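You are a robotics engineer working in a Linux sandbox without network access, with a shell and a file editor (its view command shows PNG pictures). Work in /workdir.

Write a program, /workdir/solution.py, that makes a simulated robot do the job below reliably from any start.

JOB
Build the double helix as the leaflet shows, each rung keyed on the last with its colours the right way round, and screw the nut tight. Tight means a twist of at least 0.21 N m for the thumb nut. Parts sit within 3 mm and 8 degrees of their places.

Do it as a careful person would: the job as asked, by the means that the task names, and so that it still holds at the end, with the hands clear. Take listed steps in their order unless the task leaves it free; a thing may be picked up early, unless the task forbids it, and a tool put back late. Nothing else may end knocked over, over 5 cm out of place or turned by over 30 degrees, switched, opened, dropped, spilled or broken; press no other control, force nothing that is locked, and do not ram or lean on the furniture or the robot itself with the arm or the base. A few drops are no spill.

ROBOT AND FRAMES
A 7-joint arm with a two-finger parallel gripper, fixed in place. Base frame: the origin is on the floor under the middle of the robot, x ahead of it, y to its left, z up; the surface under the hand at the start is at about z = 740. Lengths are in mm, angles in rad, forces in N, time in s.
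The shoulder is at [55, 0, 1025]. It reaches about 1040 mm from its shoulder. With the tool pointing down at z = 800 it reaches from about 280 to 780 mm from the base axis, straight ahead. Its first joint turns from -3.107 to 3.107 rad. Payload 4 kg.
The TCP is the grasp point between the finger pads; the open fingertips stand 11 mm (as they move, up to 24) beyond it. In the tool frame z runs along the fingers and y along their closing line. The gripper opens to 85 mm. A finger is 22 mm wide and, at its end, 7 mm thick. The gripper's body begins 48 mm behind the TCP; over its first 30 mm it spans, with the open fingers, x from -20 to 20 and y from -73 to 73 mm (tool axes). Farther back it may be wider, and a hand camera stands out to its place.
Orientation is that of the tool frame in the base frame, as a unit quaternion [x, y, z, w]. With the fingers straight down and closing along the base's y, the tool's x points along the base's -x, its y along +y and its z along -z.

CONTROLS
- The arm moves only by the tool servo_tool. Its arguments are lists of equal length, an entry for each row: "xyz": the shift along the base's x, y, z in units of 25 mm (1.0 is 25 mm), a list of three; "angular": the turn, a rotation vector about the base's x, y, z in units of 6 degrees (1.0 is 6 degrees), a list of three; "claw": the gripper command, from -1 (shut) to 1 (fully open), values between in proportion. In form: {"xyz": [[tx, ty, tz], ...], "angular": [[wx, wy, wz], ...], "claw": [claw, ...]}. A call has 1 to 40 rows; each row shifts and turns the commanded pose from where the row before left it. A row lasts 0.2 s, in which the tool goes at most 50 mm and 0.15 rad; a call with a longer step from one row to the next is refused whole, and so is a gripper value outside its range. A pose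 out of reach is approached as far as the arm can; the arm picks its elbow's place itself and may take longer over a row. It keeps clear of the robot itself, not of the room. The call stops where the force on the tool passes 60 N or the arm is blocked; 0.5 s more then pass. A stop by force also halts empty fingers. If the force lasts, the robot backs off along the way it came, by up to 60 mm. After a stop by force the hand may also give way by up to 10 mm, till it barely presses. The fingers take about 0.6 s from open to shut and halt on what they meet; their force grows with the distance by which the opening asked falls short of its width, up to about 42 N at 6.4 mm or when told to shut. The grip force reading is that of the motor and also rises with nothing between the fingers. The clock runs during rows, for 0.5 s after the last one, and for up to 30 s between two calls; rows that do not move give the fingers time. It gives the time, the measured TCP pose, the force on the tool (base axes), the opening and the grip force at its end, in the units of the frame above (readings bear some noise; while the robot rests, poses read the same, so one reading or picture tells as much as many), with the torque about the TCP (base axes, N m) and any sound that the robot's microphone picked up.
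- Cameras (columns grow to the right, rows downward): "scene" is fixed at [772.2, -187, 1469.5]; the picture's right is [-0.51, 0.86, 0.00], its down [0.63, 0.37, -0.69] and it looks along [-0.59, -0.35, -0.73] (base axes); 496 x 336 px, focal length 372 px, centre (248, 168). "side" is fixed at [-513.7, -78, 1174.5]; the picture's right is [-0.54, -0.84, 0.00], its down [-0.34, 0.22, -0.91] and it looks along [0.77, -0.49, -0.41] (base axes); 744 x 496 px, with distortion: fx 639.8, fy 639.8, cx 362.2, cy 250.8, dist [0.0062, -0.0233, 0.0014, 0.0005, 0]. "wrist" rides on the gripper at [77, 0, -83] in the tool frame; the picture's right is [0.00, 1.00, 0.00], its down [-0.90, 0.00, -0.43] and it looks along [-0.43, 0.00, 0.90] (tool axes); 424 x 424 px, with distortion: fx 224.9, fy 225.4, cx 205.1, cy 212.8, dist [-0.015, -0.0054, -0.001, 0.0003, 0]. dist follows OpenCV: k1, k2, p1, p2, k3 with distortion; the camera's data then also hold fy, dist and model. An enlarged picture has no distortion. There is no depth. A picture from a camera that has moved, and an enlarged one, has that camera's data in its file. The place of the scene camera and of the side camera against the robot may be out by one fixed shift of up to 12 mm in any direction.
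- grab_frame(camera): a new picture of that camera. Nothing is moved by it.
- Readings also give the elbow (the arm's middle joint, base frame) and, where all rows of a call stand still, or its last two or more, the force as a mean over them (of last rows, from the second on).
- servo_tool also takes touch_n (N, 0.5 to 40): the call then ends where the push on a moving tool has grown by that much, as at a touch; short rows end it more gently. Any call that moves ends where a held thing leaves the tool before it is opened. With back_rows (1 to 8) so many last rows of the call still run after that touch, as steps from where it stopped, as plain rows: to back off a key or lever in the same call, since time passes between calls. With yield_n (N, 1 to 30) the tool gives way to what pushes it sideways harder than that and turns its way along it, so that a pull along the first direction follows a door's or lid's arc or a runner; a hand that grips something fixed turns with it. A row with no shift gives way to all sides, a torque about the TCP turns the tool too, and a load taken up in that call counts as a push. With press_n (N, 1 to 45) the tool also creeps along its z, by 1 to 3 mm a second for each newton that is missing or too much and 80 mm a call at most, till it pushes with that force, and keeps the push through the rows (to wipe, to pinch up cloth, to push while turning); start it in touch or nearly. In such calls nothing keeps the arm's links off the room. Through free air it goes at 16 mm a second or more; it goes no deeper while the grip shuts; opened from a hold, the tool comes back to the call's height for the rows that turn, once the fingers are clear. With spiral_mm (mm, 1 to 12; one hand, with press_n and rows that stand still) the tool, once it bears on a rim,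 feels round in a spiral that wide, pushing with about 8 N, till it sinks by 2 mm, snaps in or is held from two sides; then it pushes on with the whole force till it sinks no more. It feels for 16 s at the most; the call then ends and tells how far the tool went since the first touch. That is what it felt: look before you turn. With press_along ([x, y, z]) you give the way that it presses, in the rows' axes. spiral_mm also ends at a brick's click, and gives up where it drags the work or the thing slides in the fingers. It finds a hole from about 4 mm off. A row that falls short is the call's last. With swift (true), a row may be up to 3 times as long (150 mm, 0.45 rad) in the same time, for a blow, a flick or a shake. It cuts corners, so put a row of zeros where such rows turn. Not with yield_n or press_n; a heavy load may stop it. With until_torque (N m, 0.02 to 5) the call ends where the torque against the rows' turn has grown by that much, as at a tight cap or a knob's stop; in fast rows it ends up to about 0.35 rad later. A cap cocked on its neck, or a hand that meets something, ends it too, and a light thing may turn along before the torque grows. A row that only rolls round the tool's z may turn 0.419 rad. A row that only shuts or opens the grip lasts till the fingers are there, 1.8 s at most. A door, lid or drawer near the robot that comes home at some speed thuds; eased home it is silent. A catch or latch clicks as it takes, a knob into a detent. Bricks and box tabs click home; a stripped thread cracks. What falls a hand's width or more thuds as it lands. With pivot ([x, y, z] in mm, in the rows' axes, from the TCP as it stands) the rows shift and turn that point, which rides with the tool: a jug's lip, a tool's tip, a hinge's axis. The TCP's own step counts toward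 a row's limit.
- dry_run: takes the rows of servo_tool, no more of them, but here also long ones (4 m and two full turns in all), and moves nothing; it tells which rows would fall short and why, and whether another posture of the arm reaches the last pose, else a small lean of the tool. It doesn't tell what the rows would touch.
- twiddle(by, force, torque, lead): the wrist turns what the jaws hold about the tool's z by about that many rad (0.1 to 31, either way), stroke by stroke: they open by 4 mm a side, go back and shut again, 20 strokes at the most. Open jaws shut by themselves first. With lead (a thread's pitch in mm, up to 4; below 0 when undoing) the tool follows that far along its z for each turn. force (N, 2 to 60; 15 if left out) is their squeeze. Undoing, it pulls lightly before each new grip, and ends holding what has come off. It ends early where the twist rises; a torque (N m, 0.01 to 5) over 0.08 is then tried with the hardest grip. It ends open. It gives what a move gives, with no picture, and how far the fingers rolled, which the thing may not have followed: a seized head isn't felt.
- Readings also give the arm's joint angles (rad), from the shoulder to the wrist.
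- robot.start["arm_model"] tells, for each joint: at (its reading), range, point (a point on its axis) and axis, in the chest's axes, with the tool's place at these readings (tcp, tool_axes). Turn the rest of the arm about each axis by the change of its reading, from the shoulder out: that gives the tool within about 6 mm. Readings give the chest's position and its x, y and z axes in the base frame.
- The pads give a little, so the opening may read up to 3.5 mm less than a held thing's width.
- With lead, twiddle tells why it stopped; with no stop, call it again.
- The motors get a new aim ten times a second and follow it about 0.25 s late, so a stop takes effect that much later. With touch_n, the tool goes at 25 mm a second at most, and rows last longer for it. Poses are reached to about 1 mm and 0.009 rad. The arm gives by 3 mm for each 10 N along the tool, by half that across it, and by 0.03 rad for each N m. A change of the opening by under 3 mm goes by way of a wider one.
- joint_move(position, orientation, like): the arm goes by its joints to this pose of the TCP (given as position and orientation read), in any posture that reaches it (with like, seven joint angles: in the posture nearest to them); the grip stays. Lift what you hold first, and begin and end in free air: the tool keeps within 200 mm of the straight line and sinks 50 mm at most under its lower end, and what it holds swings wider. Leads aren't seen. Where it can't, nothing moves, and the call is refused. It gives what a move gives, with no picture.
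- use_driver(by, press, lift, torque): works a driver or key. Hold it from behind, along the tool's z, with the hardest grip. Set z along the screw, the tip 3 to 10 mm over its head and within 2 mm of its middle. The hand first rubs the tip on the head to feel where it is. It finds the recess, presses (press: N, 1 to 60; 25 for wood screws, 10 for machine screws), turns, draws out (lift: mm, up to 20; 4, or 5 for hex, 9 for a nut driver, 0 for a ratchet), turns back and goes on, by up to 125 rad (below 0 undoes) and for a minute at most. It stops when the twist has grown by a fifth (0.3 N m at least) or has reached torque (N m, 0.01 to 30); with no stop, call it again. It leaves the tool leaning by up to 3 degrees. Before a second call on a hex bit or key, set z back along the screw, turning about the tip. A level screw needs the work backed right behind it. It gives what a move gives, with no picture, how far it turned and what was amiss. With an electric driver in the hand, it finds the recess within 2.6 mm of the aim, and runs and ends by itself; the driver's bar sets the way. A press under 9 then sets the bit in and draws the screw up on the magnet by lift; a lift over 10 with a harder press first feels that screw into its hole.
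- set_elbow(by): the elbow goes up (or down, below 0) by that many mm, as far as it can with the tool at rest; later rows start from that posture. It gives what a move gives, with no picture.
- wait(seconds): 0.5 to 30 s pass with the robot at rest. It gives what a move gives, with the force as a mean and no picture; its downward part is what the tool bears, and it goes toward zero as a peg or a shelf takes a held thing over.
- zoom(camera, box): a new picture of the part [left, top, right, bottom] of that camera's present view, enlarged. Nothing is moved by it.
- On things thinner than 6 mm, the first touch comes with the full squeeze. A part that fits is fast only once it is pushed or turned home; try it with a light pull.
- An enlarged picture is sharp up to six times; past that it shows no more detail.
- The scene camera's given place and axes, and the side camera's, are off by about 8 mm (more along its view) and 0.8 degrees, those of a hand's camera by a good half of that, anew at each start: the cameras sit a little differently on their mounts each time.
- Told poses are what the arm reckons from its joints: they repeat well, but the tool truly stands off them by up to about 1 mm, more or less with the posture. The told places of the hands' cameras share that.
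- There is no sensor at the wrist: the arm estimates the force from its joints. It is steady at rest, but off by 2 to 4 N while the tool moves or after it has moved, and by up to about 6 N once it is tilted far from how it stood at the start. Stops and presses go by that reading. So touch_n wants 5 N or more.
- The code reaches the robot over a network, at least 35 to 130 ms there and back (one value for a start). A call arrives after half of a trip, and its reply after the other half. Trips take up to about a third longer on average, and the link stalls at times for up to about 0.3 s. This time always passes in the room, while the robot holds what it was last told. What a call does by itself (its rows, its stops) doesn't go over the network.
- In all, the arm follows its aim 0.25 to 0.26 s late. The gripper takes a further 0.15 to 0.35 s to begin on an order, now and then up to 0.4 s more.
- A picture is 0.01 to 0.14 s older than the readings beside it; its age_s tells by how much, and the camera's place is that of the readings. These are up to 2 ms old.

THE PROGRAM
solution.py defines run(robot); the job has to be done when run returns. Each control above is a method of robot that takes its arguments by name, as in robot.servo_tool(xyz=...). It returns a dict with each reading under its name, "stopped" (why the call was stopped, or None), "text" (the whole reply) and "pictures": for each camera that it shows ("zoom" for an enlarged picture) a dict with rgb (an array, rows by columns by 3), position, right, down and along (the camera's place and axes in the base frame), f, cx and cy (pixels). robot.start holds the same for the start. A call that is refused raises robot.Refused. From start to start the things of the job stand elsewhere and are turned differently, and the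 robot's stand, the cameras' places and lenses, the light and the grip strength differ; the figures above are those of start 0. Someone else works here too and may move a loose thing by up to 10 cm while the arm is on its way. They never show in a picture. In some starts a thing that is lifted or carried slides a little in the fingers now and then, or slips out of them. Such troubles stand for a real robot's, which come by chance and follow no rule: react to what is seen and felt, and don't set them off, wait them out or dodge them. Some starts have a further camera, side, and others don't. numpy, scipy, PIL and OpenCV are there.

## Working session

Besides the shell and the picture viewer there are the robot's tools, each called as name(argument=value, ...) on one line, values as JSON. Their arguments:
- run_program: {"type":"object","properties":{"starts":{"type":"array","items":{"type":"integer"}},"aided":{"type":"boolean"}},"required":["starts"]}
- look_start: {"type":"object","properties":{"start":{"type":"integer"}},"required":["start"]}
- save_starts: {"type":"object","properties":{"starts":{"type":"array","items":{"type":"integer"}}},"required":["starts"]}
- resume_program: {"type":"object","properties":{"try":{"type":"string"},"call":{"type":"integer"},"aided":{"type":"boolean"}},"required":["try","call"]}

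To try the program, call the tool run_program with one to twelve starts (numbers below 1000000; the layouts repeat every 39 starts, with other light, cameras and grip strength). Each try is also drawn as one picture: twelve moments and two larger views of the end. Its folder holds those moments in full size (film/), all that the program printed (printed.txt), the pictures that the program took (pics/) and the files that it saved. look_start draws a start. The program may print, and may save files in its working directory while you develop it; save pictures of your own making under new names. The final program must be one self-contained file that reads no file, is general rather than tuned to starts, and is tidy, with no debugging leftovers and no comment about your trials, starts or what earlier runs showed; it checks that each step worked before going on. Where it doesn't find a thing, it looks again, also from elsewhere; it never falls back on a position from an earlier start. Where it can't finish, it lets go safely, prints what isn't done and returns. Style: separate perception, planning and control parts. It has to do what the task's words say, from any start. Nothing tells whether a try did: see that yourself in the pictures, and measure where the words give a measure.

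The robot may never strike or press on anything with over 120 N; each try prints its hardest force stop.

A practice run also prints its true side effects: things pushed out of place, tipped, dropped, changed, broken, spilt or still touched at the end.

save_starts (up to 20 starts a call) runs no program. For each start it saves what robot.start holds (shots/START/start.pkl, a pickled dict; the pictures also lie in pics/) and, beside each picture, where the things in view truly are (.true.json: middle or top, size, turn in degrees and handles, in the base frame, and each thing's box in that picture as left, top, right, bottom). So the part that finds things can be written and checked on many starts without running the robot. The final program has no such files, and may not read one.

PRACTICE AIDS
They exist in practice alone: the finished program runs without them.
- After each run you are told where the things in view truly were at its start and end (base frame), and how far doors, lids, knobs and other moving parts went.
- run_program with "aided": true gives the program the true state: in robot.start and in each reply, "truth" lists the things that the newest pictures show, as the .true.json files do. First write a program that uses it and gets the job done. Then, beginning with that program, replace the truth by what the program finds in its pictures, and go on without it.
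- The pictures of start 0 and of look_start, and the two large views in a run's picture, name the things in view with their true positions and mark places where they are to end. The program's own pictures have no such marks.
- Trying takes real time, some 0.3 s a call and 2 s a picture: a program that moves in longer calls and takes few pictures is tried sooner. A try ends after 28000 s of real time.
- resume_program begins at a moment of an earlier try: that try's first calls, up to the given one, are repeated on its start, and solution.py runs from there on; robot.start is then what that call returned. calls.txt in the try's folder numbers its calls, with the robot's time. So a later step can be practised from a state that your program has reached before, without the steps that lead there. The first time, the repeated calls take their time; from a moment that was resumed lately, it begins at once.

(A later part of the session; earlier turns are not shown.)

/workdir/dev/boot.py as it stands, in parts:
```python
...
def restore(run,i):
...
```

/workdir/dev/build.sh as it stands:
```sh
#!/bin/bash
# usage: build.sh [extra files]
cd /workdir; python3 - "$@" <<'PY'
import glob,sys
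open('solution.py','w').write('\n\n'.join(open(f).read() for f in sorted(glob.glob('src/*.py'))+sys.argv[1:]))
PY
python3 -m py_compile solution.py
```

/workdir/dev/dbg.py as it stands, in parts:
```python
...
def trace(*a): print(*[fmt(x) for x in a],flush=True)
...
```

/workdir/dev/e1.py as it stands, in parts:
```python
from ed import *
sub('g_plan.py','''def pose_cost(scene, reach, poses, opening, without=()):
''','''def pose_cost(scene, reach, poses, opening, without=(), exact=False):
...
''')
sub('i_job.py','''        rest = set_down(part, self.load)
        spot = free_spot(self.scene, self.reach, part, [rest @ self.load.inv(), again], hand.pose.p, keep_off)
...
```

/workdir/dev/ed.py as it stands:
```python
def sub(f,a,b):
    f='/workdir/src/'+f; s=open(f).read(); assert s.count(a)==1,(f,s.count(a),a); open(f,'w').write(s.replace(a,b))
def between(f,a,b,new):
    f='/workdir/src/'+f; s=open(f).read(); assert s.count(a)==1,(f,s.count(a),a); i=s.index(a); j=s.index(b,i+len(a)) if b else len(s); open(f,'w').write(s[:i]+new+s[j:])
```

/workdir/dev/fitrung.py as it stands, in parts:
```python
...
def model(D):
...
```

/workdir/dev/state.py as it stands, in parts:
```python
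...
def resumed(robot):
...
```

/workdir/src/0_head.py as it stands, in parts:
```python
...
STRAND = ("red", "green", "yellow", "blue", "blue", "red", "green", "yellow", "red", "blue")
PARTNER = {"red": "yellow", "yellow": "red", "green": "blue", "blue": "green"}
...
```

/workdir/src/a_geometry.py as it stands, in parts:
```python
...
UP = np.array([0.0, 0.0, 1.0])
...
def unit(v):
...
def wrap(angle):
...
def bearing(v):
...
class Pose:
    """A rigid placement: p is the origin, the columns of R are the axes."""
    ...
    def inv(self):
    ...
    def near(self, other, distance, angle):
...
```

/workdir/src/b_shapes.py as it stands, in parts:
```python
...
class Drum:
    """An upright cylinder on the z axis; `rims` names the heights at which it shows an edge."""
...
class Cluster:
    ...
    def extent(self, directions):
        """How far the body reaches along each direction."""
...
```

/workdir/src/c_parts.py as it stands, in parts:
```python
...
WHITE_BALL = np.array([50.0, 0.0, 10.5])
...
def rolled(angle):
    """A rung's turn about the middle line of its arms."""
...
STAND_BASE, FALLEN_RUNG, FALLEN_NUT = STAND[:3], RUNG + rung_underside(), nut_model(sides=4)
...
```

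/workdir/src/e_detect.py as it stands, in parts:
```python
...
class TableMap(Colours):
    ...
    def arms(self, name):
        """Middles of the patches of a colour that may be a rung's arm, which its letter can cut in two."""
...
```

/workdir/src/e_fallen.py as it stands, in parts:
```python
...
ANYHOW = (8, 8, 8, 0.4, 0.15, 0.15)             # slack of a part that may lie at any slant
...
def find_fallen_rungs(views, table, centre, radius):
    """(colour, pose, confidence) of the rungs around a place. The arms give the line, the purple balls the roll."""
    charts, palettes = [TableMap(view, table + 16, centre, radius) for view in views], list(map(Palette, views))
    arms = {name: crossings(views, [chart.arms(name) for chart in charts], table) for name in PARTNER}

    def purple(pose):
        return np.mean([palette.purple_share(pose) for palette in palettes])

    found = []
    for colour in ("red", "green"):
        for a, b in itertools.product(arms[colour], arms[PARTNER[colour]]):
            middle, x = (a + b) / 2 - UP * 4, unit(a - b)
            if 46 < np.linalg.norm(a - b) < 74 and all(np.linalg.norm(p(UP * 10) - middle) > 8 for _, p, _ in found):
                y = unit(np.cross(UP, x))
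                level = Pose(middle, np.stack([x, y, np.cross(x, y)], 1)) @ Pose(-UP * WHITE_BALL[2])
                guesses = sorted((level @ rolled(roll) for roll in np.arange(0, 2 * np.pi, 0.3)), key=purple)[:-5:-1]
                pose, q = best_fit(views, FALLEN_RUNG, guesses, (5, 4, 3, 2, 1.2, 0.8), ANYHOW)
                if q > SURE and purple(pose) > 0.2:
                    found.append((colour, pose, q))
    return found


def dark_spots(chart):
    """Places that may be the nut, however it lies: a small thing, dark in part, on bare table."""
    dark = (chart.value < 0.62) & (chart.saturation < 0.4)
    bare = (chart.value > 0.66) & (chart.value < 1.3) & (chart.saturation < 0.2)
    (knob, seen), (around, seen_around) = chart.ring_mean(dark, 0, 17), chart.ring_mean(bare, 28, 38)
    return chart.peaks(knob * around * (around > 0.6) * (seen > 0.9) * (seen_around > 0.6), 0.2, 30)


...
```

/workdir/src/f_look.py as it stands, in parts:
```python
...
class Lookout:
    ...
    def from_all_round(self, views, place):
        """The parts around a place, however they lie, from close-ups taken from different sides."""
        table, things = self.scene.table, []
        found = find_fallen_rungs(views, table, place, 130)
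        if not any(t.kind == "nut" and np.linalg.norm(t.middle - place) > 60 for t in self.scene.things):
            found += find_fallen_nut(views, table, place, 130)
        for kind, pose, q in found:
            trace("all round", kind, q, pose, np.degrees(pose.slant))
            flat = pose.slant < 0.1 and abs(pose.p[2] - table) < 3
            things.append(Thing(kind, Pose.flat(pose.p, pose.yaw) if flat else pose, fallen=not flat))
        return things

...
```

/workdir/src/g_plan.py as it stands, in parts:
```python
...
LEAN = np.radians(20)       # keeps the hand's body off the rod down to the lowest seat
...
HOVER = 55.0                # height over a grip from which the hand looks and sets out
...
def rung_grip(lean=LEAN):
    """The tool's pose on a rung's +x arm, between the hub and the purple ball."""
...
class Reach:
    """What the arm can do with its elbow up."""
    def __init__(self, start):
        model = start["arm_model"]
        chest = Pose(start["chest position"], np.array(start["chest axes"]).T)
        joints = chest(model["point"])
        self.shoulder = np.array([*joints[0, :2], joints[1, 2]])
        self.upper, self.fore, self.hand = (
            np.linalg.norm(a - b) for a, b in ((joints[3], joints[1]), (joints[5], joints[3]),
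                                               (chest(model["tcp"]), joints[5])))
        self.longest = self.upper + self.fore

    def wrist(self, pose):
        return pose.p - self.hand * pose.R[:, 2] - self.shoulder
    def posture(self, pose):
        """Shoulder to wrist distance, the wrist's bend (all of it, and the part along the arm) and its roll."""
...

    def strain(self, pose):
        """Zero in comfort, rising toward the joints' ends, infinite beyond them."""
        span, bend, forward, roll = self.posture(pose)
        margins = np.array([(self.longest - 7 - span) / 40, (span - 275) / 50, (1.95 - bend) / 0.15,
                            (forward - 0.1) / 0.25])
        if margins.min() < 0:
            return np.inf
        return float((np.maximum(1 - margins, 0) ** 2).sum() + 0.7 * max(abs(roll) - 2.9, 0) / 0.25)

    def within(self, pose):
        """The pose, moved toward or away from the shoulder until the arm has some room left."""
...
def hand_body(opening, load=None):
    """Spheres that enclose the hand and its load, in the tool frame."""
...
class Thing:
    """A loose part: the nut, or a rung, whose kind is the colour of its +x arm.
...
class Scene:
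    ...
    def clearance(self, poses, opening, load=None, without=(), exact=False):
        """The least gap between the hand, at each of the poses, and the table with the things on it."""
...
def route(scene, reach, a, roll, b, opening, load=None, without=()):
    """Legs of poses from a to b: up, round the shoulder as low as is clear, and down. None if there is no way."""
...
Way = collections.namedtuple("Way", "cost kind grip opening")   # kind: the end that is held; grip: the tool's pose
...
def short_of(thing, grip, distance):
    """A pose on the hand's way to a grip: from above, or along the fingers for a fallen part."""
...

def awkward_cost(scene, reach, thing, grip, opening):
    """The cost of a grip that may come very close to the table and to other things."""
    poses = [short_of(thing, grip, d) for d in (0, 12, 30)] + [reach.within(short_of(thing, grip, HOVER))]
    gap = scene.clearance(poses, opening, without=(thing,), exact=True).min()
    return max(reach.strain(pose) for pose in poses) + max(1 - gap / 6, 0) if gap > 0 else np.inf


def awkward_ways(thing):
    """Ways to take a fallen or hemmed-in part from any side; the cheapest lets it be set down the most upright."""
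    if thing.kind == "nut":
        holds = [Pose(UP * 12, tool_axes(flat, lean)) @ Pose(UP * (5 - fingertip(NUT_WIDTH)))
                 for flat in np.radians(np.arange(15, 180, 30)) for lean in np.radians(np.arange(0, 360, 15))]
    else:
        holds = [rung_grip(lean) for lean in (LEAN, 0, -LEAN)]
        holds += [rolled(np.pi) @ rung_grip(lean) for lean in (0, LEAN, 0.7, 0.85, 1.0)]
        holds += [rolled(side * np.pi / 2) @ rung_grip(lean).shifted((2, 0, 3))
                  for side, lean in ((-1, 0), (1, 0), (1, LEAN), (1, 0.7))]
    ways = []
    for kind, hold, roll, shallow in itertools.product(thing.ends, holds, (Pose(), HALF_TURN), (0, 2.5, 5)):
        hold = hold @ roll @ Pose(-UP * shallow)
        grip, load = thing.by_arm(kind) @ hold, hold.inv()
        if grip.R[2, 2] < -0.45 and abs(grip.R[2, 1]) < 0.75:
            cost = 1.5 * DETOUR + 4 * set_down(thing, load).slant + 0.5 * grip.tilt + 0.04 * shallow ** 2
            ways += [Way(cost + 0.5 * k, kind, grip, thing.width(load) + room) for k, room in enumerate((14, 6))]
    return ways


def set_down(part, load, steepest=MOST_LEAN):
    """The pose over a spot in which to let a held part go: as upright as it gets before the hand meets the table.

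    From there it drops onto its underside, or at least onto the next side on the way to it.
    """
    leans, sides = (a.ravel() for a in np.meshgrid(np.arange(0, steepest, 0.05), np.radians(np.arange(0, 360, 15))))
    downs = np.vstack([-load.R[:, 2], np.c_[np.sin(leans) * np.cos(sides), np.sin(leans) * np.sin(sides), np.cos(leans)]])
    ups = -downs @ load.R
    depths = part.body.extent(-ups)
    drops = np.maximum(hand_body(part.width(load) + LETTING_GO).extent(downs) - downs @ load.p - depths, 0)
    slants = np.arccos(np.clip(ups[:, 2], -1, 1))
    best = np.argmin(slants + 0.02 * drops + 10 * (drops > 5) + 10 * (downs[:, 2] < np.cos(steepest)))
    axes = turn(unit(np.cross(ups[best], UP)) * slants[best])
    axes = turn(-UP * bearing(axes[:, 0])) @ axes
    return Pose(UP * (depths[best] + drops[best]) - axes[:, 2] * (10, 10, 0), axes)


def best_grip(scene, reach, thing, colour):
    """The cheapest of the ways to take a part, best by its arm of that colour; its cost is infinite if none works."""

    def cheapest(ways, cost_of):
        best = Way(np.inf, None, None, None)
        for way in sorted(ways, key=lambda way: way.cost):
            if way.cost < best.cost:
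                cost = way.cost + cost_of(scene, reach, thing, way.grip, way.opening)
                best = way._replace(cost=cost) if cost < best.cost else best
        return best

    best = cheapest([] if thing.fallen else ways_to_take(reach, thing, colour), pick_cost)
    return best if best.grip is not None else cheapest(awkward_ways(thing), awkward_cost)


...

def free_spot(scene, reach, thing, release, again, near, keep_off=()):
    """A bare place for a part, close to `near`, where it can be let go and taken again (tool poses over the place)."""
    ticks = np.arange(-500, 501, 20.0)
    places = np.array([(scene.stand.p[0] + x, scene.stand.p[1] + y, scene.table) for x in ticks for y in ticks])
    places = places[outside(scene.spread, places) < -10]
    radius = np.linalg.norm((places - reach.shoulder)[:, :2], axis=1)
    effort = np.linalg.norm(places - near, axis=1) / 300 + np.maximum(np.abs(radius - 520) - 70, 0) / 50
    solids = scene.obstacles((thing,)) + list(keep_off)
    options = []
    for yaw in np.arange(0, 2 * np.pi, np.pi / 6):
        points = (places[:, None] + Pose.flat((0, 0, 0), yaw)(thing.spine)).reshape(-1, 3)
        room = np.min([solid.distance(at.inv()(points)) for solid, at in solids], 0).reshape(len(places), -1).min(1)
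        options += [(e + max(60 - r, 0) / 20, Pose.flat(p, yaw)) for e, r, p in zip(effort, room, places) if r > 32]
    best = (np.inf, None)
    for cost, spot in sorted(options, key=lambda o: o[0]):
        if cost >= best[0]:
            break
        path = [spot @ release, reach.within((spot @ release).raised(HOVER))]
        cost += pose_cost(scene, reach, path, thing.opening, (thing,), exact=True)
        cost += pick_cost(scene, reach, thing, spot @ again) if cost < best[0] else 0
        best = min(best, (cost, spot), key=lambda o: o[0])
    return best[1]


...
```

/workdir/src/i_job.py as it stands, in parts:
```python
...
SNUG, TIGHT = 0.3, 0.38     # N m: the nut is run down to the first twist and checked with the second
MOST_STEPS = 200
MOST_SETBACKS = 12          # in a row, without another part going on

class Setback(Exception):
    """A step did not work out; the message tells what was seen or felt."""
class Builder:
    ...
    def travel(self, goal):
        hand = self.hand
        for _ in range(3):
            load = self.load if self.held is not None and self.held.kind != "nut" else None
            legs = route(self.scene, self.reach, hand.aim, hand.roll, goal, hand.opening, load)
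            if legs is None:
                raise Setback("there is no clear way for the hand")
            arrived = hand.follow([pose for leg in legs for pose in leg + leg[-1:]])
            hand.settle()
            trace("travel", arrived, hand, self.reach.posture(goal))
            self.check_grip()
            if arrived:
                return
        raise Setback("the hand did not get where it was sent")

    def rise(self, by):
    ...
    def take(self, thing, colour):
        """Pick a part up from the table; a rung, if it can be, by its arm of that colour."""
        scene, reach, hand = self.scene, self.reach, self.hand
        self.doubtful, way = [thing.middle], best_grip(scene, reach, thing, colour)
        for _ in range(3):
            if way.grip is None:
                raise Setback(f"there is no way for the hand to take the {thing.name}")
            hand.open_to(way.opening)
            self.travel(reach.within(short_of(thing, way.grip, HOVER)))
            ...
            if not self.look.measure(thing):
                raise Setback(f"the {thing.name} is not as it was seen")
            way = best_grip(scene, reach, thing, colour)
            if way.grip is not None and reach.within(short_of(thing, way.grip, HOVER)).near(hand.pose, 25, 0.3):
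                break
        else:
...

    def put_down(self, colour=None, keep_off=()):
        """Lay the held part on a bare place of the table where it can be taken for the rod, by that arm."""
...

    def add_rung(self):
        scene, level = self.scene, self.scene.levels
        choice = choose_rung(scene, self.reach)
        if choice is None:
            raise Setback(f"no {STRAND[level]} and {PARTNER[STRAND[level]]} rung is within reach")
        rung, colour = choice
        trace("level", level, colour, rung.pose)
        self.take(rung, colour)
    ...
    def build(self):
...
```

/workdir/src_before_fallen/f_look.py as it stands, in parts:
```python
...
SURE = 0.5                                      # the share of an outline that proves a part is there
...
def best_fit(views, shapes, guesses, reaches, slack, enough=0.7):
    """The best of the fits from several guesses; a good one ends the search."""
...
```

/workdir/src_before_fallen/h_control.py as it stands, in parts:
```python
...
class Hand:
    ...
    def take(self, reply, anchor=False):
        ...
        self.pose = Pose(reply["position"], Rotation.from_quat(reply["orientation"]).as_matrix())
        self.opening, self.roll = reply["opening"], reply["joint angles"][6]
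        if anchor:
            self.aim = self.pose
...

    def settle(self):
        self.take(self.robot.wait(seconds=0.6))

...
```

```bash
cd /workdir/dev && cat > e3.py <<'EOF'
from ed import *
sub('g_plan.py','''    best = np.argmin(slants + 0.02 * drops + 10 * (drops > 5) + 10 * (downs[:, 2] < np.cos(steepest)))
''','''    barred = (drops > 5) | (depths > 45) | (downs[:, 2] < np.cos(steepest))
    best = np.argmin(slants + 0.02 * drops + 10 * barred)
''')
between('e_fallen.py','''    found = []
    for colour in ("red", "green"):''','def dark_spots','''    def is_new(middle):
        return all(np.linalg.norm(pose(UP * 10) - middle) > 8 for _, pose, _ in found)

    found = []
    for colour in ("red", "green"):
        for a, b in itertools.product(arms[colour], arms[PARTNER[colour]]):
            middle, x = (a + b) / 2 - UP * 4, unit(a - b)
            if 46 < np.linalg.norm(a - b) < 74 and is_new(middle):
                y = unit(np.cross(UP, x))
                level = Pose(middle, np.stack([x, y, np.cross(x, y)], 1)) @ Pose(-UP * WHITE_BALL[2])
                guesses = sorted((level @ rolled(roll) for roll in np.arange(0, 2 * np.pi, 0.3)), key=purple)[:-5:-1]
                pose, q = best_fit(views, FALLEN_RUNG, guesses, (5, 4, 3, 2, 1.2, 0.8), ANYHOW)
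                if q > SURE and purple(pose) > 0.2 and is_new(pose(UP * 10)):
                    found.append((colour, pose, q))
    return found


''')
sub('f_look.py','flat = pose.slant < 0.1 and','flat = pose.slant < 0.045 and')
sub('g_plan.py','''        self.longest = self.upper + self.fore
''','''        self.longest = self.upper + self.fore
        self.facing = bearing(joints[5] - self.shoulder) - model["at"][0]
''')
sub('g_plan.py','''    def strain(self, pose):''','''    def easy_joints(self, pose):
        """Joint angles like those with which the arm holds that pose with its elbow up."""
        return [wrap(bearing(self.wrist(pose)) - self.facing), 0.3, 0.0, 1.5, 0.0, 1.2, self.posture(pose)[3]]

    def strain(self, pose):''')
sub('h_control.py','''        self.opening, self.roll = reply["opening"], reply["joint angles"][6]
''','''        self.opening, joints = reply["opening"], reply["joint angles"]
        self.roll, self.wound_up = joints[6], abs(joints[2]) > 1.2 or joints[5] < 0
''')
sub('h_control.py','''    def settle(self):''','''    def change_posture(self, joints):
        """Keep the pose, but hold it with joint angles like these."""
        try:
            self.take(self.robot.joint_move(position=self.reply["position"], orientation=self.reply["orientation"],
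                                            like=list(map(float, joints))), anchor=True)
        except self.robot.Refused as refusal:
            print(f"The arm keeps its posture: {refusal}")

    def settle(self):''')
sub('i_job.py','''        hand = self.hand
        for _ in range(3):
            load =''','''        """Go to a pose by a clear route. An arm that has wound itself up is set right high over the table."""
        hand, aloft = self.hand, self.scene.table + ALOFT
        for attempt in range(3):
            if hand.wound_up and attempt and hand.aim.p[2] < aloft:
                self.rise(aloft + 20 - hand.aim.p[2])
            if hand.wound_up and hand.pose.p[2] > aloft:
                hand.change_posture(self.reach.easy_joints(hand.pose))
                trace("unwound", hand)
            load =''')
sub('i_job.py','''MOST_STEPS = 200
''','''ALOFT = 370.0               # the height over the table from which nothing is in the arm's way
MOST_STEPS = 200
''')
EOF
python e3.py; cat > t14.py <<'EOF'
from boot import *
look,name,args=restore('028',131); sc=look.scene
reach=Reach(pickle.load(open('/workdir/shots/5/start.pkl','rb'))); print(reach.facing)
for t in sc.things:
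    w=best_grip(sc,reach,t,t.kind); 
    gaps=[(sc.clearance([short_of(t,v.grip,d) for d in (0,12,30)],v.opening,without=(t,'table'),exact=True).min(),v.cost) for v in awkward_ways(t) if np.isfinite(reach.strain(v.grip))]
    trace(t.kind,t.pose,w.cost,max(gaps))
for lean in (0,LEAN,.7,.85,1):
    p=Thing('red',Pose()); load=(rolled(np.pi)@rung_grip(lean)).inv(); r=set_down(p,load); u=r.R[2]
    trace(np.degrees(lean),r,'incl',np.degrees(np.arcsin(u[0])),'roll',np.degrees(np.arctan2(u[1],u[2])),r@load.inv())
EOF
python t14.py
```

```text
-0.16421093965150624
green <640.6 -75.2 739.6|0.0 0.0 150.9> 0.59 [34.48 10.50]
green <565.7 12.1 739.6|0.0 0.0 -2.5> 0.57 [33.82 10.67]
red <202.7 -359.1 739.6|0.0 0.0 64.0> 6.00 [66.08 10.50]
red <322.6 -482.1 739.6|0.0 0.0 -165.0> 0.00 [50.91 10.50]
red <646.2 -158.0 739.6|0.0 0.0 -43.0> 6.36 [47.93 10.50]
green <423.4 -46.8 739.6|0.0 0.0 -43.8> inf [-1.83 9.50]
green <306.6 -202.2 739.6|0.0 0.0 -89.9> 0.00 [68.28 10.50]
red <336.3 -412.1 739.6|0.0 0.0 119.5> 6.80 [56.92 10.00]
red <398.1 -58.5 739.6|0.0 0.0 -31.7> inf [-6.10 9.67]
green <491.0 -200.8 739.6|0.0 0.0 -70.3> 6.56 [20.71 10.67]
nut <541.3 -55.7 739.3|0.0 0.0 0.4> 0.49 [25.60 10.63]
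0.00 <1.1 -8.8 42.6|61.9 12.0 0.0> incl -13.34 roll -117.79 <28.9 -13.6 38.6|61.9 12.0 0.0>
20.00 <-1.9 -9.4 39.1|68.1 -30.4 0.0> incl 35.02 roll -109.53 <23.7 -16.7 60.1|58.5 -24.0 21.1>
40.11 <-0.5 -10.0 39.8|81.9 -31.6 0.0> incl 39.27 roll -94.44 <27.9 -16.8 63.7|58.5 -24.0 45.8>
48.70 <2.0 -9.6 43.5|-69.7 -41.9 0.0> incl 49.17 roll -74.56 <28.2 -15.0 71.5|52.1 -36.1 68.9>
57.30 <7.6 -4.3 44.8|-23.5 -56.9 0.0> incl 57.87 roll -25.70 <31.2 -5.9 76.2|24.5 -58.3 134.2>
```

```bash
cd /workdir/dev && cat > e4.py <<'EOF'
from ed import *
sub('g_plan.py','(depths > 45)','(depths + 10 * ups[:, 2] > 40)')
sub('g_plan.py','''        self.longest = self.upper + self.fore
        self.facing = bearing(joints[5] - self.shoulder) - model["at"][0]
''','''        self.longest, self.facing = self.upper + self.fore, chest.yaw
''')
between('g_plan.py','def awkward_cost(','def awkward_ways','''def awkward_cost(scene, reach, thing, grip, opening):
    """The cost of a grip that may come very close to the table and may even brush other things."""
    poses = [short_of(thing, grip, d) for d in (0, 12, 30)] + [reach.within(short_of(thing, grip, HOVER))]
    height = grip.p[2] - scene.table - hand_body(opening).extent(-grip.R[2])
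    gap = scene.clearance(poses, opening, without=(thing, "table"), exact=True).min()
    if height < 0 or gap < -3:
        return np.inf
    return max(reach.strain(pose) for pose in poses) + max(1 - min(gap, height) / 6, 0) + max(-gap, 0)


''')
EOF
python e4.py; python t14.py;  cd ..; cat > dev/x8.py <<'EOF'
def run(robot):
    b=resumed(robot); b.build(); print('tight',b.tight,b.scene.levels)
EOF
dev/build.sh dev/dbg.py dev/state.py dev/x8.py
```

```text
0.00039999997866666876
green <640.6 -75.2 739.6|0.0 0.0 150.9> 0.59 [34.48 10.50]
green <565.7 12.1 739.6|0.0 0.0 -2.5> 0.57 [33.82 10.67]
red <202.7 -359.1 739.6|0.0 0.0 64.0> 6.00 [66.08 10.50]
red <322.6 -482.1 739.6|0.0 0.0 -165.0> 0.00 [50.91 10.50]
red <646.2 -158.0 739.6|0.0 0.0 -43.0> 6.36 [47.93 10.50]
green <423.4 -46.8 739.6|0.0 0.0 -43.8> 12.63 [-1.83 9.50]
green <306.6 -202.2 739.6|0.0 0.0 -89.9> 0.00 [68.28 10.50]
red <336.3 -412.1 739.6|0.0 0.0 119.5> 6.80 [56.92 10.00]
red <398.1 -58.5 739.6|0.0 0.0 -31.7> inf [-6.10 9.67]
green <491.0 -200.8 739.6|0.0 0.0 -70.3> 6.56 [20.71 10.67]
nut <541.3 -55.7 739.3|0.0 0.0 0.4> 0.49 [25.60 10.63]
0.00 <1.1 -8.8 42.6|61.9 12.0 0.0> incl -13.34 roll -117.79 <28.9 -13.6 38.6|61.9 12.0 0.0>
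20.00 <-1.9 -9.4 39.1|68.1 -30.4 0.0> incl 35.02 roll -109.53 <23.7 -16.7 60.1|58.5 -24.0 21.1>
40.11 <-0.5 -10.0 39.8|81.9 -31.6 0.0> incl 39.27 roll -94.44 <27.9 -16.8 63.7|58.5 -24.0 45.8>
48.70 <0.3 -10.0 38.9|-83.6 -31.4 0.0> incl 39.41 roll -87.37 <30.1 -15.5 63.0|58.5 -24.0 57.0>
57.30 <1.0 -9.9 37.3|-77.2 -31.9 -0.0> incl 38.50 roll -80.45 <32.0 -13.5 61.1|58.5 -24.0 68.0>
```

resume_program(try="021_start5", call=272)

```text
start 5: the program ran to its end; ended at 2559 s after 900 calls; force stops 0; side effects: none; picture: runs/029_start5/film.png
truly, at the start (base frame, mm): helix stand middle [441.0, -276.0, 847.0], turned -118.0 degrees; red and yellow rung middle [330.0, -101.0, 752.0], turned -71.0 degrees; green and blue rung middle [120.0, -368.0, 753.0], turned 152.0 degrees; red and yellow rung middle [342.0, -376.0, 753.0], turned -46.0 degrees; green and blue rung middle [521.0, 59.0, 753.0], turned 125.0 degrees; green and blue rung middle [233.0, -224.0, 753.0], turned -41.0 degrees; red and yellow rung middle [565.0, -216.0, 753.0], turned 132.0 degrees; green and blue rung middle [183.0, -287.0, 753.0], turned 144.0 degrees; red and yellow rung middle [308.0, -478.0, 753.0], turned -35.0 degrees; red and yellow rung middle [646.0, -158.0, 753.0], turned -43.0 degrees; green and blue rung middle [420.0, -49.0, 753.0], turned -39.0 degrees; thumb nut middle [655.0, -5.0, 749.0], turned 130.0 degrees; helix leaflet middle [586.0, -519.0, 873.0], turned -145.0 degrees
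truly, at the end (base frame, mm): helix stand middle [441.0, -276.0, 847.0], turned -118.0 degrees; red and yellow rung middle [398.0, -61.0, 753.0], turned -33.0 degrees; green and blue rung middle [411.0, -302.0, 765.0], turned -91.0 degrees; red and yellow rung middle [337.0, -411.0, 753.0], turned 119.0 degrees; green and blue rung middle [423.0, -185.0, 757.0], turned 59.0 degrees; green and blue rung middle [343.0, -383.0, 755.0], turned 128.0 degrees; red and yellow rung middle [592.0, -170.0, 755.0], turned 109.0 degrees; green and blue rung middle [494.0, -149.0, 755.0], turned 130.0 degrees; red and yellow rung middle [323.0, -482.0, 753.0], turned -166.0 degrees; red and yellow rung middle [646.0, -158.0, 753.0], turned -44.0 degrees; green and blue rung middle [423.0, -47.0, 753.0], turned -45.0 degrees; thumb nut middle [490.0, -264.0, 765.0], turned 99.0 degrees; helix leaflet middle [586.0, -519.0, 873.0], turned -145.0 degrees
0]
travel True t2496 <634.6 -185.3 1038.2|0.2 -20.3 -17.9> e[-2.6 -2.3  2.9] F[-0.9, -0.6, -2.2] o85.1 j[ 0.1  0.5  0.6  1.3 -0.4  1.   0.3]   [583.22 0.99 0.83 0.00]
#211 from_all_round all round red 0.91 <645.6 -158.0 739.6|-0.1 0.1 -43.8> 0.15
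all round red 0.77 <602.9 -166.0 753.3|-86.2 -6.5 108.6> 86.36
travel True t2502 <564.1 -348.7 1038.3|0.3 -20.0 -34.5> e[-2.3 -2.1  3. ] F[-1.8, -0.2, -3.4] o85.1 j[-0.2  0.6  0.7  1.3 -0.5  1.1  0.3]   [590.13 1.00 0.84 -0.00]
#212 from_all_round all round red 0.89 <645.6 -157.9 739.7|0.0 0.1 -43.8> 0.11
all round red 0.80 <602.8 -165.9 753.5|-86.1 -6.3 108.6> 86.31
travel True t2511 <671.4 -11.1 1038.3|0.1 -20.1 -1.1> e[-2.2 -2.6  3. ] F[-0.2, -0.2, -0.2] o85.1 j[ 0.3  0.5  0.5  1.3 -0.3  1.   0.2]   [590.13 1.00 0.84 0.00]
#213 from_all_round all round red 0.90 <645.6 -157.9 739.8|-0.1 0.1 -43.8> 0.09
all round red 0.81 <602.9 -165.9 753.5|-86.2 -6.3 108.6> 86.37
all round green 0.81 <503.4 -141.3 753.5|-85.9 -6.2 129.9> 86.06
travel True t2525 <375.6 -337.6 1037.9|0.4 -20.3 -46.7> e[-2.  -2.6  2.6] F[0.5, -0.8, -3.2] o85.1 j[-0.1  0.2  0.9  1.8 -0.2  0.9  0.2]   [465.92 0.85 0.75 0.00]
travel True t2530 <167.1 -451.1 1038.2|0.2 -20.2 -76.3> e[-2.  -2.6  2.9] F[-0.4, -1.0, -2.7] o85.1 j[-0.5  0.2  1.1  1.8 -0.3  0.9  0.3]   [465.92 0.85 0.75 0.00]
travel True t2534 <342.5 -524.7 1038.2|0.2 -20.3 -61.8> e[-1.9 -2.5  2.9] F[-1.7, -1.2, -2.4] o85.1 j[-0.6  0.5  0.9  1.4 -0.6  1.1  0.4]   [573.89 0.97 0.83 0.00]
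#214 from_all_round all round red 0.88 <323.0 -481.5 740.4|-0.1 3.7 -165.5> 3.66
all round red 0.86 <336.1 -411.2 739.7|-0.1 0.1 119.2> 0.11
all round green 0.74 <351.6 -375.1 753.5|-86.1 -6.3 127.8> 86.25
travel True t2544 <502.3 -276.8 841.3|0.1 14.6 -35.6> e[-2.3 -2.3  3.2] F[-1.1, 0.8, -0.3] o45.3 j[-0.3  0.9  0.7  1.2 -0.5  1.4  0.3]   [611.69 1.32 0.97 -0.05]
#215 neighbours #216 measure measure fallen nut 0.91 <489.7 -264.0 756.1|0.2 0.1 9.5>
travel True t2551 <499.1 -251.3 841.3|0.4 14.6 54.3> e[-1.8 -2.4  2.8] F[-1.7, -0.9, -1.8] o45.3 j[-0.1  0.7  0.4  1.5 -0.   0.9  1.4]   [534.22 0.97 0.79 1.13]
#217 neighbours #218 measure measure fallen nut 0.89 <489.4 -263.8 756.1|-0.1 0.1 9.3>
travel True t2558 <503.0 -276.9 841.7|-0.2 14.7 -35.8> e[-1.8 -2.3  3.2] F[0.0, 0.3, -0.9] o45.3 j[-0.2  1.   0.7  1.2 -0.5  1.4  0.3]   [613.14 1.33 0.97 -0.06]
#219 neighbours #220 measure measure fallen nut 0.91 <489.8 -264.1 756.1|0.2 0.1 9.5>
Setback: no way of taking the nut holds at a closer look.
tight False 0
```

```bash
cd /workdir && grep -n "Setback\|unwound\|measure fallen\|keeps" runs/029_start5/printed.txt | cut -c1-150 | head -30; grep -c from_all_round runs/029_start5/printed.txt
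```

```text
37:#10 neighbours #11 measure measure fallen nut 0.91 <489.5 -263.8 755.9|-0.1 0.0 9.6>
39:#12 neighbours #13 measure measure fallen nut 0.89 <489.8 -264.0 756.1|0.2 0.1 9.6>
41:#14 neighbours #15 measure measure fallen nut 0.95 <489.5 -263.8 755.8|-0.1 0.1 9.3>
42:Setback: no way of taking the nut holds at a closer look.
70:#24 neighbours #25 measure measure fallen nut 0.91 <489.5 -263.7 755.9|-0.1 0.1 9.4>
72:#26 neighbours #27 measure measure fallen nut 0.78 <489.5 -264.1 756.0|0.2 0.1 9.5>
74:#28 neighbours #29 measure measure fallen nut 0.93 <489.5 -263.8 756.0|-0.1 0.1 9.4>
75:Setback: no way of taking the nut holds at a closer look.
114:#41 neighbours #42 measure measure fallen nut 0.84 <489.7 -263.9 756.1|0.2 0.1 9.6>
116:#43 neighbours #44 measure measure fallen nut 0.92 <489.5 -263.7 756.0|-0.1 0.1 9.3>
118:#45 neighbours #46 measure measure fallen nut 0.84 <489.8 -264.2 756.1|0.2 0.0 9.5>
119:Setback: no way of taking the nut holds at a closer look.
174:#61 neighbours #62 measure measure fallen nut 0.88 <489.7 -264.1 756.2|0.2 0.1 9.5>
176:#63 neighbours #64 measure measure fallen nut 0.92 <489.4 -263.8 756.0|-0.0 0.1 9.5>
178:#65 neighbours #66 measure measure fallen nut 0.89 <489.7 -263.9 756.0|0.2 0.1 9.6>
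179:Setback: no way of taking the nut holds at a closer look.
219:#78 neighbours #79 measure measure fallen nut 0.94 <489.7 -264.1 756.4|0.2 0.0 9.5>
221:#80 neighbours #81 measure measure fallen nut 0.88 <489.7 -263.7 756.4|-0.1 0.0 9.4>
223:#82 neighbours #83 measure measure fallen nut 0.89 <489.8 -263.8 755.9|0.2 0.0 9.4>
224:Setback: no way of taking the nut holds at a closer look.
263:#94 neighbours #95 measure measure fallen nut 0.88 <489.5 -263.6 756.1|-0.1 0.1 9.3>
265:#96 neighbours #97 measure measure fallen nut 0.94 <489.6 -264.1 755.9|0.2 -0.0 9.5>
267:#98 neighbours #99 measure measure fallen nut 0.88 <489.6 -263.5 756.1|-0.1 0.1 9.4>
268:Setback: no way of taking the nut holds at a closer look.
310:#111 neighbours #112 measure measure fallen nut 0.91 <489.7 -263.8 755.9|0.2 0.1 9.5>
312:#113 neighbours #114 measure measure fallen nut 0.95 <489.6 -263.7 755.9|-0.1 0.1 9.4>
314:#115 neighbours #116 measure measure fallen nut 0.92 <489.7 -264.0 755.9|0.1 0.0 9.6>
315:Setback: no way of taking the nut holds at a closer look.
322:unwound t1591 <230.9 -411.1 1135.9|0.1 -19.4 -67.4> e[0. 0. 0.] F[-1.8, -1.2, -1.9] o85.1 j[-1.1  0.1  0.1  1.6 -0.   1.2  0. ]  
364:#130 neighbours #131 measure measure fallen nut 0.92 <489.8 -264.0 755.8|0.2 0.1 9.4>
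91
```

```bash
cd /workdir/dev && cat > e5.py <<'EOF'
from ed import *
between('g_plan.py','def best_grip(','    best = cheapest([]','''def lined_up(reach, thing, way, tool):
    """Whether the tool, at that pose, can go straight on to take the part that way."""
    return reach.within(short_of(thing, way.grip, HOVER)).near(tool, 25, 0.3)


def best_grip(scene, reach, thing, colour, tool=None):
    """The cheapest of the ways to take a part, best by its arm of that colour; its cost is infinite if none works.

    With the tool's pose given, the ways for which it is lined up are preferred.
    """

    def cheapest(ways, cost_of):
        best = Way(np.inf, None, None, None)
        if tool is not None:
            ways = [way._replace(cost=way.cost + 1.5 * (not lined_up(reach, thing, way, tool))) for way in ways]
        for way in sorted(ways, key=lambda way: way.cost):
            if way.cost < best.cost:
                cost = way.cost + cost_of(scene, reach, thing, way.grip, way.opening)
                best = way._replace(cost=cost) if cost < best.cost else best
        return best

''')
sub('i_job.py','''            way = best_grip(scene, reach, thing, colour)
            if way.grip is not None and reach.within(short_of(thing, way.grip, HOVER)).near(hand.pose, 25, 0.3):
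''','''            way = best_grip(scene, reach, thing, colour, hand.pose)
            if way.grip is not None and lined_up(reach, thing, way, hand.pose):
''')
EOF
python e5.py; cd ..; dev/build.sh dev/dbg.py dev/state.py dev/x8.py; cd dev; python - <<'EOF'
from boot import *
look,name,args=restore('029',11); sc=look.scene
reach=Reach(pickle.load(open('/workdir/shots/5/start.pkl','rb')))
t=args[0]; sc.things=[x for x in sc.things if x.kind!='nut']+[t]
for tool in (None,look.eyes.hand.pose):
    t0=time.process_time(); w=best_grip(sc,reach,t,'nut',tool); trace(w.cost,w.grip,look.eyes.hand.pose,time.process_time()-t0)
EOF
```

```text
9.13 <492.0 -259.9 785.1|0.5 14.8 55.7> <500.7 -248.5 838.3|0.4 15.0 55.5> 0.16
9.13 <492.0 -259.9 785.1|0.5 14.8 55.7> <500.7 -248.5 838.3|0.4 15.0 55.5> 0.28
```

resume_program(try="021_start5", call=272)

```text
start 5: the program ran to its end; ended at 1880 s after 896 calls; force stops 0; side effects: none; picture: runs/030_start5/film.png
truly, at the start (base frame, mm): helix stand middle [441.0, -276.0, 847.0], turned -118.0 degrees; red and yellow rung middle [330.0, -101.0, 752.0], turned -71.0 degrees; green and blue rung middle [120.0, -368.0, 753.0], turned 152.0 degrees; red and yellow rung middle [342.0, -376.0, 753.0], turned -46.0 degrees; green and blue rung middle [521.0, 59.0, 753.0], turned 125.0 degrees; green and blue rung middle [233.0, -224.0, 753.0], turned -41.0 degrees; red and yellow rung middle [565.0, -216.0, 753.0], turned 132.0 degrees; green and blue rung middle [183.0, -287.0, 753.0], turned 144.0 degrees; red and yellow rung middle [308.0, -478.0, 753.0], turned -35.0 degrees; red and yellow rung middle [646.0, -158.0, 753.0], turned -43.0 degrees; green and blue rung middle [420.0, -49.0, 753.0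], turned -39.0 degrees; thumb nut middle [655.0, -5.0, 749.0], turned 130.0 degrees; helix leaflet middle [586.0, -519.0, 873.0], turned -145.0 degrees
truly, at the end (base frame, mm): helix stand middle [441.0, -276.0, 847.0], turned -118.0 degrees; red and yellow rung middle [398.0, -61.0, 753.0], turned -33.0 degrees; green and blue rung middle [441.0, -276.0, 829.0], turned 170.0 degrees; red and yellow rung middle [441.0, -276.0, 897.0], turned -46.0 degrees; green and blue rung middle [441.0, -276.0, 846.0], turned -154.0 degrees; green and blue rung middle [442.0, -277.0, 880.0], turned 98.0 degrees; red and yellow rung middle [442.0, -276.0, 778.0], turned -118.0 degrees; green and blue rung middle [442.0, -277.0, 795.0], turned -82.0 degrees; red and yellow rung middle [442.0, -276.0, 812.0], turned 134.0 degrees; red and yellow rung middle [441.0, -276.0, 863.0], turned 62.0 degrees; green and blue rung middle [423.0, -47.0, 753.0], turned -45.0 degrees; thumb nut middle [541.0, -56.0, 749.0], turned 150.0 degrees
sure nut 0.91 <-0.2 -0.1 0.1|0.0 -0.0 -1.0> 0.00
travel True t1838 <506.0 -35.1 1138.0|-0.3 -20.1 -4.3> e[ 1.2 -0.6  2.7] F[-0.6, 0.0, -1.1] o84.9 j[ 0.3  0.1  0.4  1.6 -0.   1.2  0. ]   [525.83 1.16 0.92 0.00]
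leaflet 1.00 <529.8 -440.0 743.3|0.2 -0.0 -144.8>
stock 4 <440.4 -276.0 739.7|0.0 0.0 -117.8> [[green <422.4 -47.2 739.7|0.0 0.0 -43.2>] [red <397.8 -60.2 739.6|0.0 0.0 -32.3>] [nut <540.3 -55.8 739.8|0.0 0.0 0.1>]]
Setback: no red and yellow rung is within reach.
travel True t1843 <506.0 -35.1 1138.0|-0.4 -20.1 -4.4> e[ 1.2 -0.6  2.7] F[0.3, 0.6, -1.7] o84.9 j[ 0.3  0.1  0.4  1.6 -0.   1.2  0. ]   [525.83 1.16 0.92 0.00]
#199 nut #200 measure measure nut 0.83 <0.1 0.1 0.5|-0.0 0.0 -0.6> 0.00
travel True t1849 <408.9 -253.1 1129.0|-0.3 -43.1 -35.7> e[ 0.7 -0.5  2.6] F[-0.2, -0.6, -3.8] o84.9 j[ 0.  -0.3  0.5  2.   0.4  0.6 -0.4]   [394.54 0.55 0.52 -0.00]
travel True t1852 <421.9 -262.8 1138.0|-0.1 -20.2 -35.8> e[ 0.8 -0.9  2.7] F[-1.7, 0.1, -2.4] o84.9 j[ 0.1  0.1  0.8  1.6 -0.1  1.2  0.1]   [525.83 1.16 0.92 -0.00]
travel True t1858 <231.4 -412.6 1138.2|-0.2 -20.2 -67.1> e[ 0.5 -0.6  2.9] F[-0.6, -0.9, -1.7] o84.9 j[-0.2  0.1  1.   1.6 -0.1  1.2  0.1]   [525.83 1.16 0.92 0.00]
leaflet 1.00 <529.7 -439.9 743.2|0.2 -0.0 -144.8>
stock 4 <440.4 -276.0 739.7|0.0 0.0 -117.8> [[green <422.4 -47.1 739.7|0.0 0.0 -43.1>] [red <397.3 -60.1 739.6|0.0 0.0 -32.1>] [nut <540.2 -55.7 740.1|0.0 0.0 0.2>]]
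Setback: no red and yellow rung is within reach.
travel True t1863 <231.4 -412.6 1138.2|-0.2 -20.2 -67.1> e[ 0.5 -0.6  2.9] F[0.4, -1.5, -0.8] o84.9 j[-0.2  0.1  1.   1.6 -0.1  1.2  0.1]   [525.83 1.16 0.92 0.00]
#201 nut travel True t1868 <409.5 -253.2 1130.1|-0.2 -43.4 -35.8> e[ 1.3 -0.6  3.7] F[-1.4, -1.2, -1.8] o84.9 j[ 0.  -0.3  0.5  2.   0.4  0.6 -0.4]   [394.54 0.55 0.52 -0.00]
#202 nut travel True t1872 <421.8 -263.0 1138.9|-0.3 -20.5 -35.7> e[ 0.7 -1.1  3.6] F[-2.7, -0.4, -2.7] o84.9 j[ 0.1  0.1  0.8  1.6 -0.1  1.2  0.1]   [525.83 1.16 0.92 -0.00]
#203 nut #204 measure measure nut 0.94 <-0.1 0.0 0.2|-0.0 -0.0 -0.5> 0.00
travel True t1879 <505.9 -35.6 1138.8|-0.3 -20.0 -4.4> e[ 1.1 -1.1  3.5] F[-1.4, -0.9, -1.0] o84.9 j[ 0.4  0.1  0.5  1.6 -0.   1.2  0. ]   [525.83 1.16 0.92 0.00]
leaflet 1.00 <529.9 -440.0 743.1|0.2 -0.0 -144.8>
stock 4 <440.4 -276.0 739.7|0.0 0.0 -117.8> [[green <422.2 -47.2 739.7|0.0 0.0 -43.3>] [red <397.0 -61.0 739.6|0.0 0.0 -31.9>] [nut <540.0 -55.9 739.8|0.0 0.0 0.2>]]
Setback: no red and yellow rung is within reach.
tight False 8
```

```bash
cd /workdir && python - <<'EOF'
import re,glob,numpy as np
np.set_printoptions(precision=1,suppress=True,linewidth=200)
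for f in sorted(glob.glob('runs/022*/printed.txt')):
    E=np.array([[float(x) for x in m.split()] for m in re.findall(r'travel True[^\n]* e\[([^\]]*)\]',open(f).read())])
    print(f[5:16],len(E),np.abs(E).mean(0),np.abs(E).max(0))
EOF
grep "Setback\|unwound\|^put\|??\|!!" runs/030_start5/printed.txt | sed 's/ e\[[^]]*\]//'| cut -c1-170 | uniq | head -40; grep "measure \(red\|green\)" runs/030_start5/printed.txt | sed 's/.*measure measure//'
```

```text
022_start10 33 [0.3 0.3 0.6] [1.1 1.  1.7]
022_start11 33 [0.4 0.3 0.8] [1.3 1.1 3.2]
022_start12 36 [0.4 0.4 0.6] [1.  1.3 1.9]
022_start15 34 [0.3 0.4 0.7] [0.9 1.5 2.8]
022_start6/ 33 [0.3 0.4 0.6] [0.8 1.3 1.4]
022_start7/ 45 [0.4 0.4 0.5] [1.2 1.1 1.8]
022_start8/ 35 [0.3 0.3 0.6] [0.7 1.1 2. ]
022_start9/ 38 [0.4 0.3 0.7] [0.9 1.  1.6]
put t615 <539.0 -51.5 769.4|0.1 15.4 105.1> F[-1.1, -1.5, 1.9] o32.0 j[-0.2  0.8 -0.4  1.8  0.9  0.8  1. ] stopped in row 10: the force on the tool changed by as much as 
put t648 <179.1 -396.1 771.4|0.2 -20.1 180.0> F[-0.7, 0.9, 2.6] o14.0 j[-0.6  0.9  0.7  1.8 -0.3  0.7 -1.7] stopped in row 10: the force on the tool changed by as much as
put t685 <595.3 2.2 773.3|59.9 0.0 18.6> F[-0.9, 1.8, 0.6] o9.9 j[-0.6  1.4 -0.6  0.8 -0.2  1.6  0.7]   28.91 <0.2 -0.3 0.2|-0.2 -0.0 -0.1>
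put t808 <294.5 -273.2 774.2|-62.4 -11.3 -31.3> F[-1.2, -1.1, 3.1] o9.9 j[ 0.1  1.1  0.2  2.1  1.2  0.9 -1.8]   29.08 <0.9 0.5 2.3|-0.4 0.7 -0.2>
put t895 <650.8 -105.5 803.2|58.5 -24.1 -9.8> F[-1.5, 0.9, -0.1] o14.0 j[-0.7  1.2 -0.   1.2 -1.1  1.3  1.4]   106.97 <-0.1 0.3 -0.2|0.1 0.1 -0.1>
put t967 <328.3 -172.3 780.3|62.0 11.9 -1.3> F[-0.7, 0.1, 0.3] o14.0 j[-1.   1.2  0.   1.5 -0.4  1.6  1.1]   116.28 <-0.6 -0.3 -0.1|0.1 0.1 -0.0>
put t1036 <310.0 -194.1 800.9|-58.4 24.1 123.1> F[-0.6, -0.7, -1.2] o14.0 j[-2.   1.1 -0.4  2.4 -1.2  0.6 -0.9]   84.64 <-0.3 -0.3 0.0|-0.0 0.1 -0.1>
put t1131 <540.3 -138.7 771.5|60.3 0.1 138.3> F[-1.3, 0.1, 2.7] o9.9 j[-0.   1.4 -0.3  0.9  0.9  1.9  2.1]   29.48 <-0.1 -0.4 0.9|0.1 0.2 -0.0>
put t1220 <610.1 -53.2 772.2|-0.1 19.8 -150.0> F[-0.8, -0.2, 1.8] o14.0 j[-0.1  0.8  0.2  1.8 -0.9  0.5 -1.6] stopped in row 10: the force on the tool changed by as much 
put t1245 <389.6 -157.5 800.9|-58.4 24.0 -56.6> F[-1.1, 0.5, 1.9] o14.0 j[ 0.   1.2  0.3  1.3  0.2  1.7 -0.6]   84.56 <-0.2 -0.2 0.4|-0.1 0.1 -0.1>
Setback: no red and yellow rung is within reach.
 red 0.96 <-0.4 -0.0 0.3|-0.0 -0.1 0.0> 1.00
 green 0.93 <-0.3 -0.1 0.2|-0.0 -0.0 -0.0> 1.00
 red 0.97 <-0.4 0.1 0.4|-0.0 -0.0 0.1> 1.00
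 green 0.94 <-0.2 0.1 0.2|-0.1 -0.1 0.0> 1.00
 green 0.91 <0.3 0.1 0.2|0.0 -0.0 -0.0> 1.00
 red 0.96 <-0.3 0.0 0.1|-0.1 0.1 0.1> 1.00
 green 0.93 <0.4 -0.1 0.3|0.1 0.0 0.1> 1.00
 red 0.94 <-0.3 0.0 0.2|0.0 -0.1 0.0> 1.00
```

```bash
cd /workdir/dev && cat > e6.py <<'EOF'
from ed import *
sub('g_plan.py','''def free_spot(''','''def in_the_way(scene, reach):
    """A part that can be taken and another that it alone keeps the hand from, or None."""
    free = [t for t in scene.things if best_grip(scene, reach, t, t.kind).grip is not None]
    trial = copy.copy(scene)
    for blocker, thing in itertools.product(free, [t for t in scene.things if t not in free]):
        trial.things = [t for t in scene.things if t is not blocker]
        if best_grip(trial, reach, thing, thing.kind).grip is not None:
            return blocker, thing
    return None


def free_spot(''')
sub('i_job.py','''        if choice is None:
            raise Setback(f"no {STRAND[level]} and {PARTNER[STRAND[level]]} rung is within reach")
''','''        if choice is None:
            self.make_room()
            return
''')
sub('i_job.py','''    def add_rung(self):''','''    def make_room(self):
        """Move a part away that keeps the hand from the next rung."""
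        pair, colour = in_the_way(self.scene, self.reach), STRAND[self.scene.levels]
        if pair is None:
            raise Setback(f"no {colour} and {PARTNER[colour]} rung is within reach")
        blocker, thing = pair
        self.take(blocker, blocker.kind)
        self.put_down(keep_off=[(Drum(120, 0, 60), Pose(thing.middle))])

    def add_rung(self):''')
sub('h_control.py','self.take(self.robot.wait(seconds=0.6))','self.take(self.robot.wait(seconds=0.6), anchor=True)')
EOF
python e6.py; cd ..; grep -n "Setback" runs/030_start5/printed.txt | head -1; n=$(grep -n "Setback" runs/030_start5/printed.txt | head -1 | cut -d: -f1); sed -n "$((n-3)),$((n+2))p" runs/030_start5/printed.txt | cut -c1-200; awk '$2>1590 && $2<1640' runs/030_start5/calls.txt | tail -30 | tr '\n' ';'
```

```text
368:Setback: no red and yellow rung is within reach.
#167 held held 0.79 <-20.8 -0.0 38.6|-0.2 20.1 0.0>
seat t1630 <418.5 -252.6 913.5|0.0 20.0 134.2> e[ 0.9 -0.3  1.6] F[-2.4, -0.3, 2.2] o14.0 j[-0.4  0.3  0.2  2.1  0.1  0.4  2.8]   -0.37
#168 on_rod on rod 0.83 <-0.2 -0.5 -0.6|0.2 -0.1 -0.1>
Setback: no red and yellow rung is within reach.
travel True t1642 <505.6 -34.1 1135.3|-0.2 -20.4 -4.3> e[0.8 0.4 0. ] F[-1.7, -1.0, -2.7] o23.9 j[ 0.1  0.1  0.2  1.6 -0.   1.2  0. ]   [525.83 1.16 0.92 0.00]
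#169 nut #170 measure measure nut 0.82 <0.2 0.2 0.4|-0.0 0.0 0.5> 0.00
970 1602.5 s grab_frame;971 1602.6 s zoom;972 1603.8 s servo_tool;973 1604.6 s servo_tool;974 1606.2 s servo_tool;975 1607.6 s servo_tool;976 1609.0 s servo_tool;977 1609.1 s zoom;978 1617.4 s servo_tool;979 1618.6 s wait;980 1618.7 s zoom;981 1618.8 s zoom;982 1619.0 s zoom;983 1619.2 s zoom;984 1620.4 s servo_tool;985 1621.4 s servo_tool;986 1621.5 s zoom;987 1622.3 s servo_tool;988 1623.1 s servo_tool;989 1624.9 s servo_tool;990 1625.0 s zoom;991 1627.7 s servo_tool;992 1627.8 s zoom;993 1628.6 s servo_tool;994 1630.2 s servo_tool;995 1630.3 s zoom;996 1632.2 s servo_tool;997 1633.3 s servo_tool;998 1633.4 s zoom;999 1634.5 s servo_tool;
```

```bash
cd /workdir && python dev/mkresume.py 030 169 && dev/build.sh dev/dbg.py dev/state.py dev/x8.py
```

```text
(no output)
```

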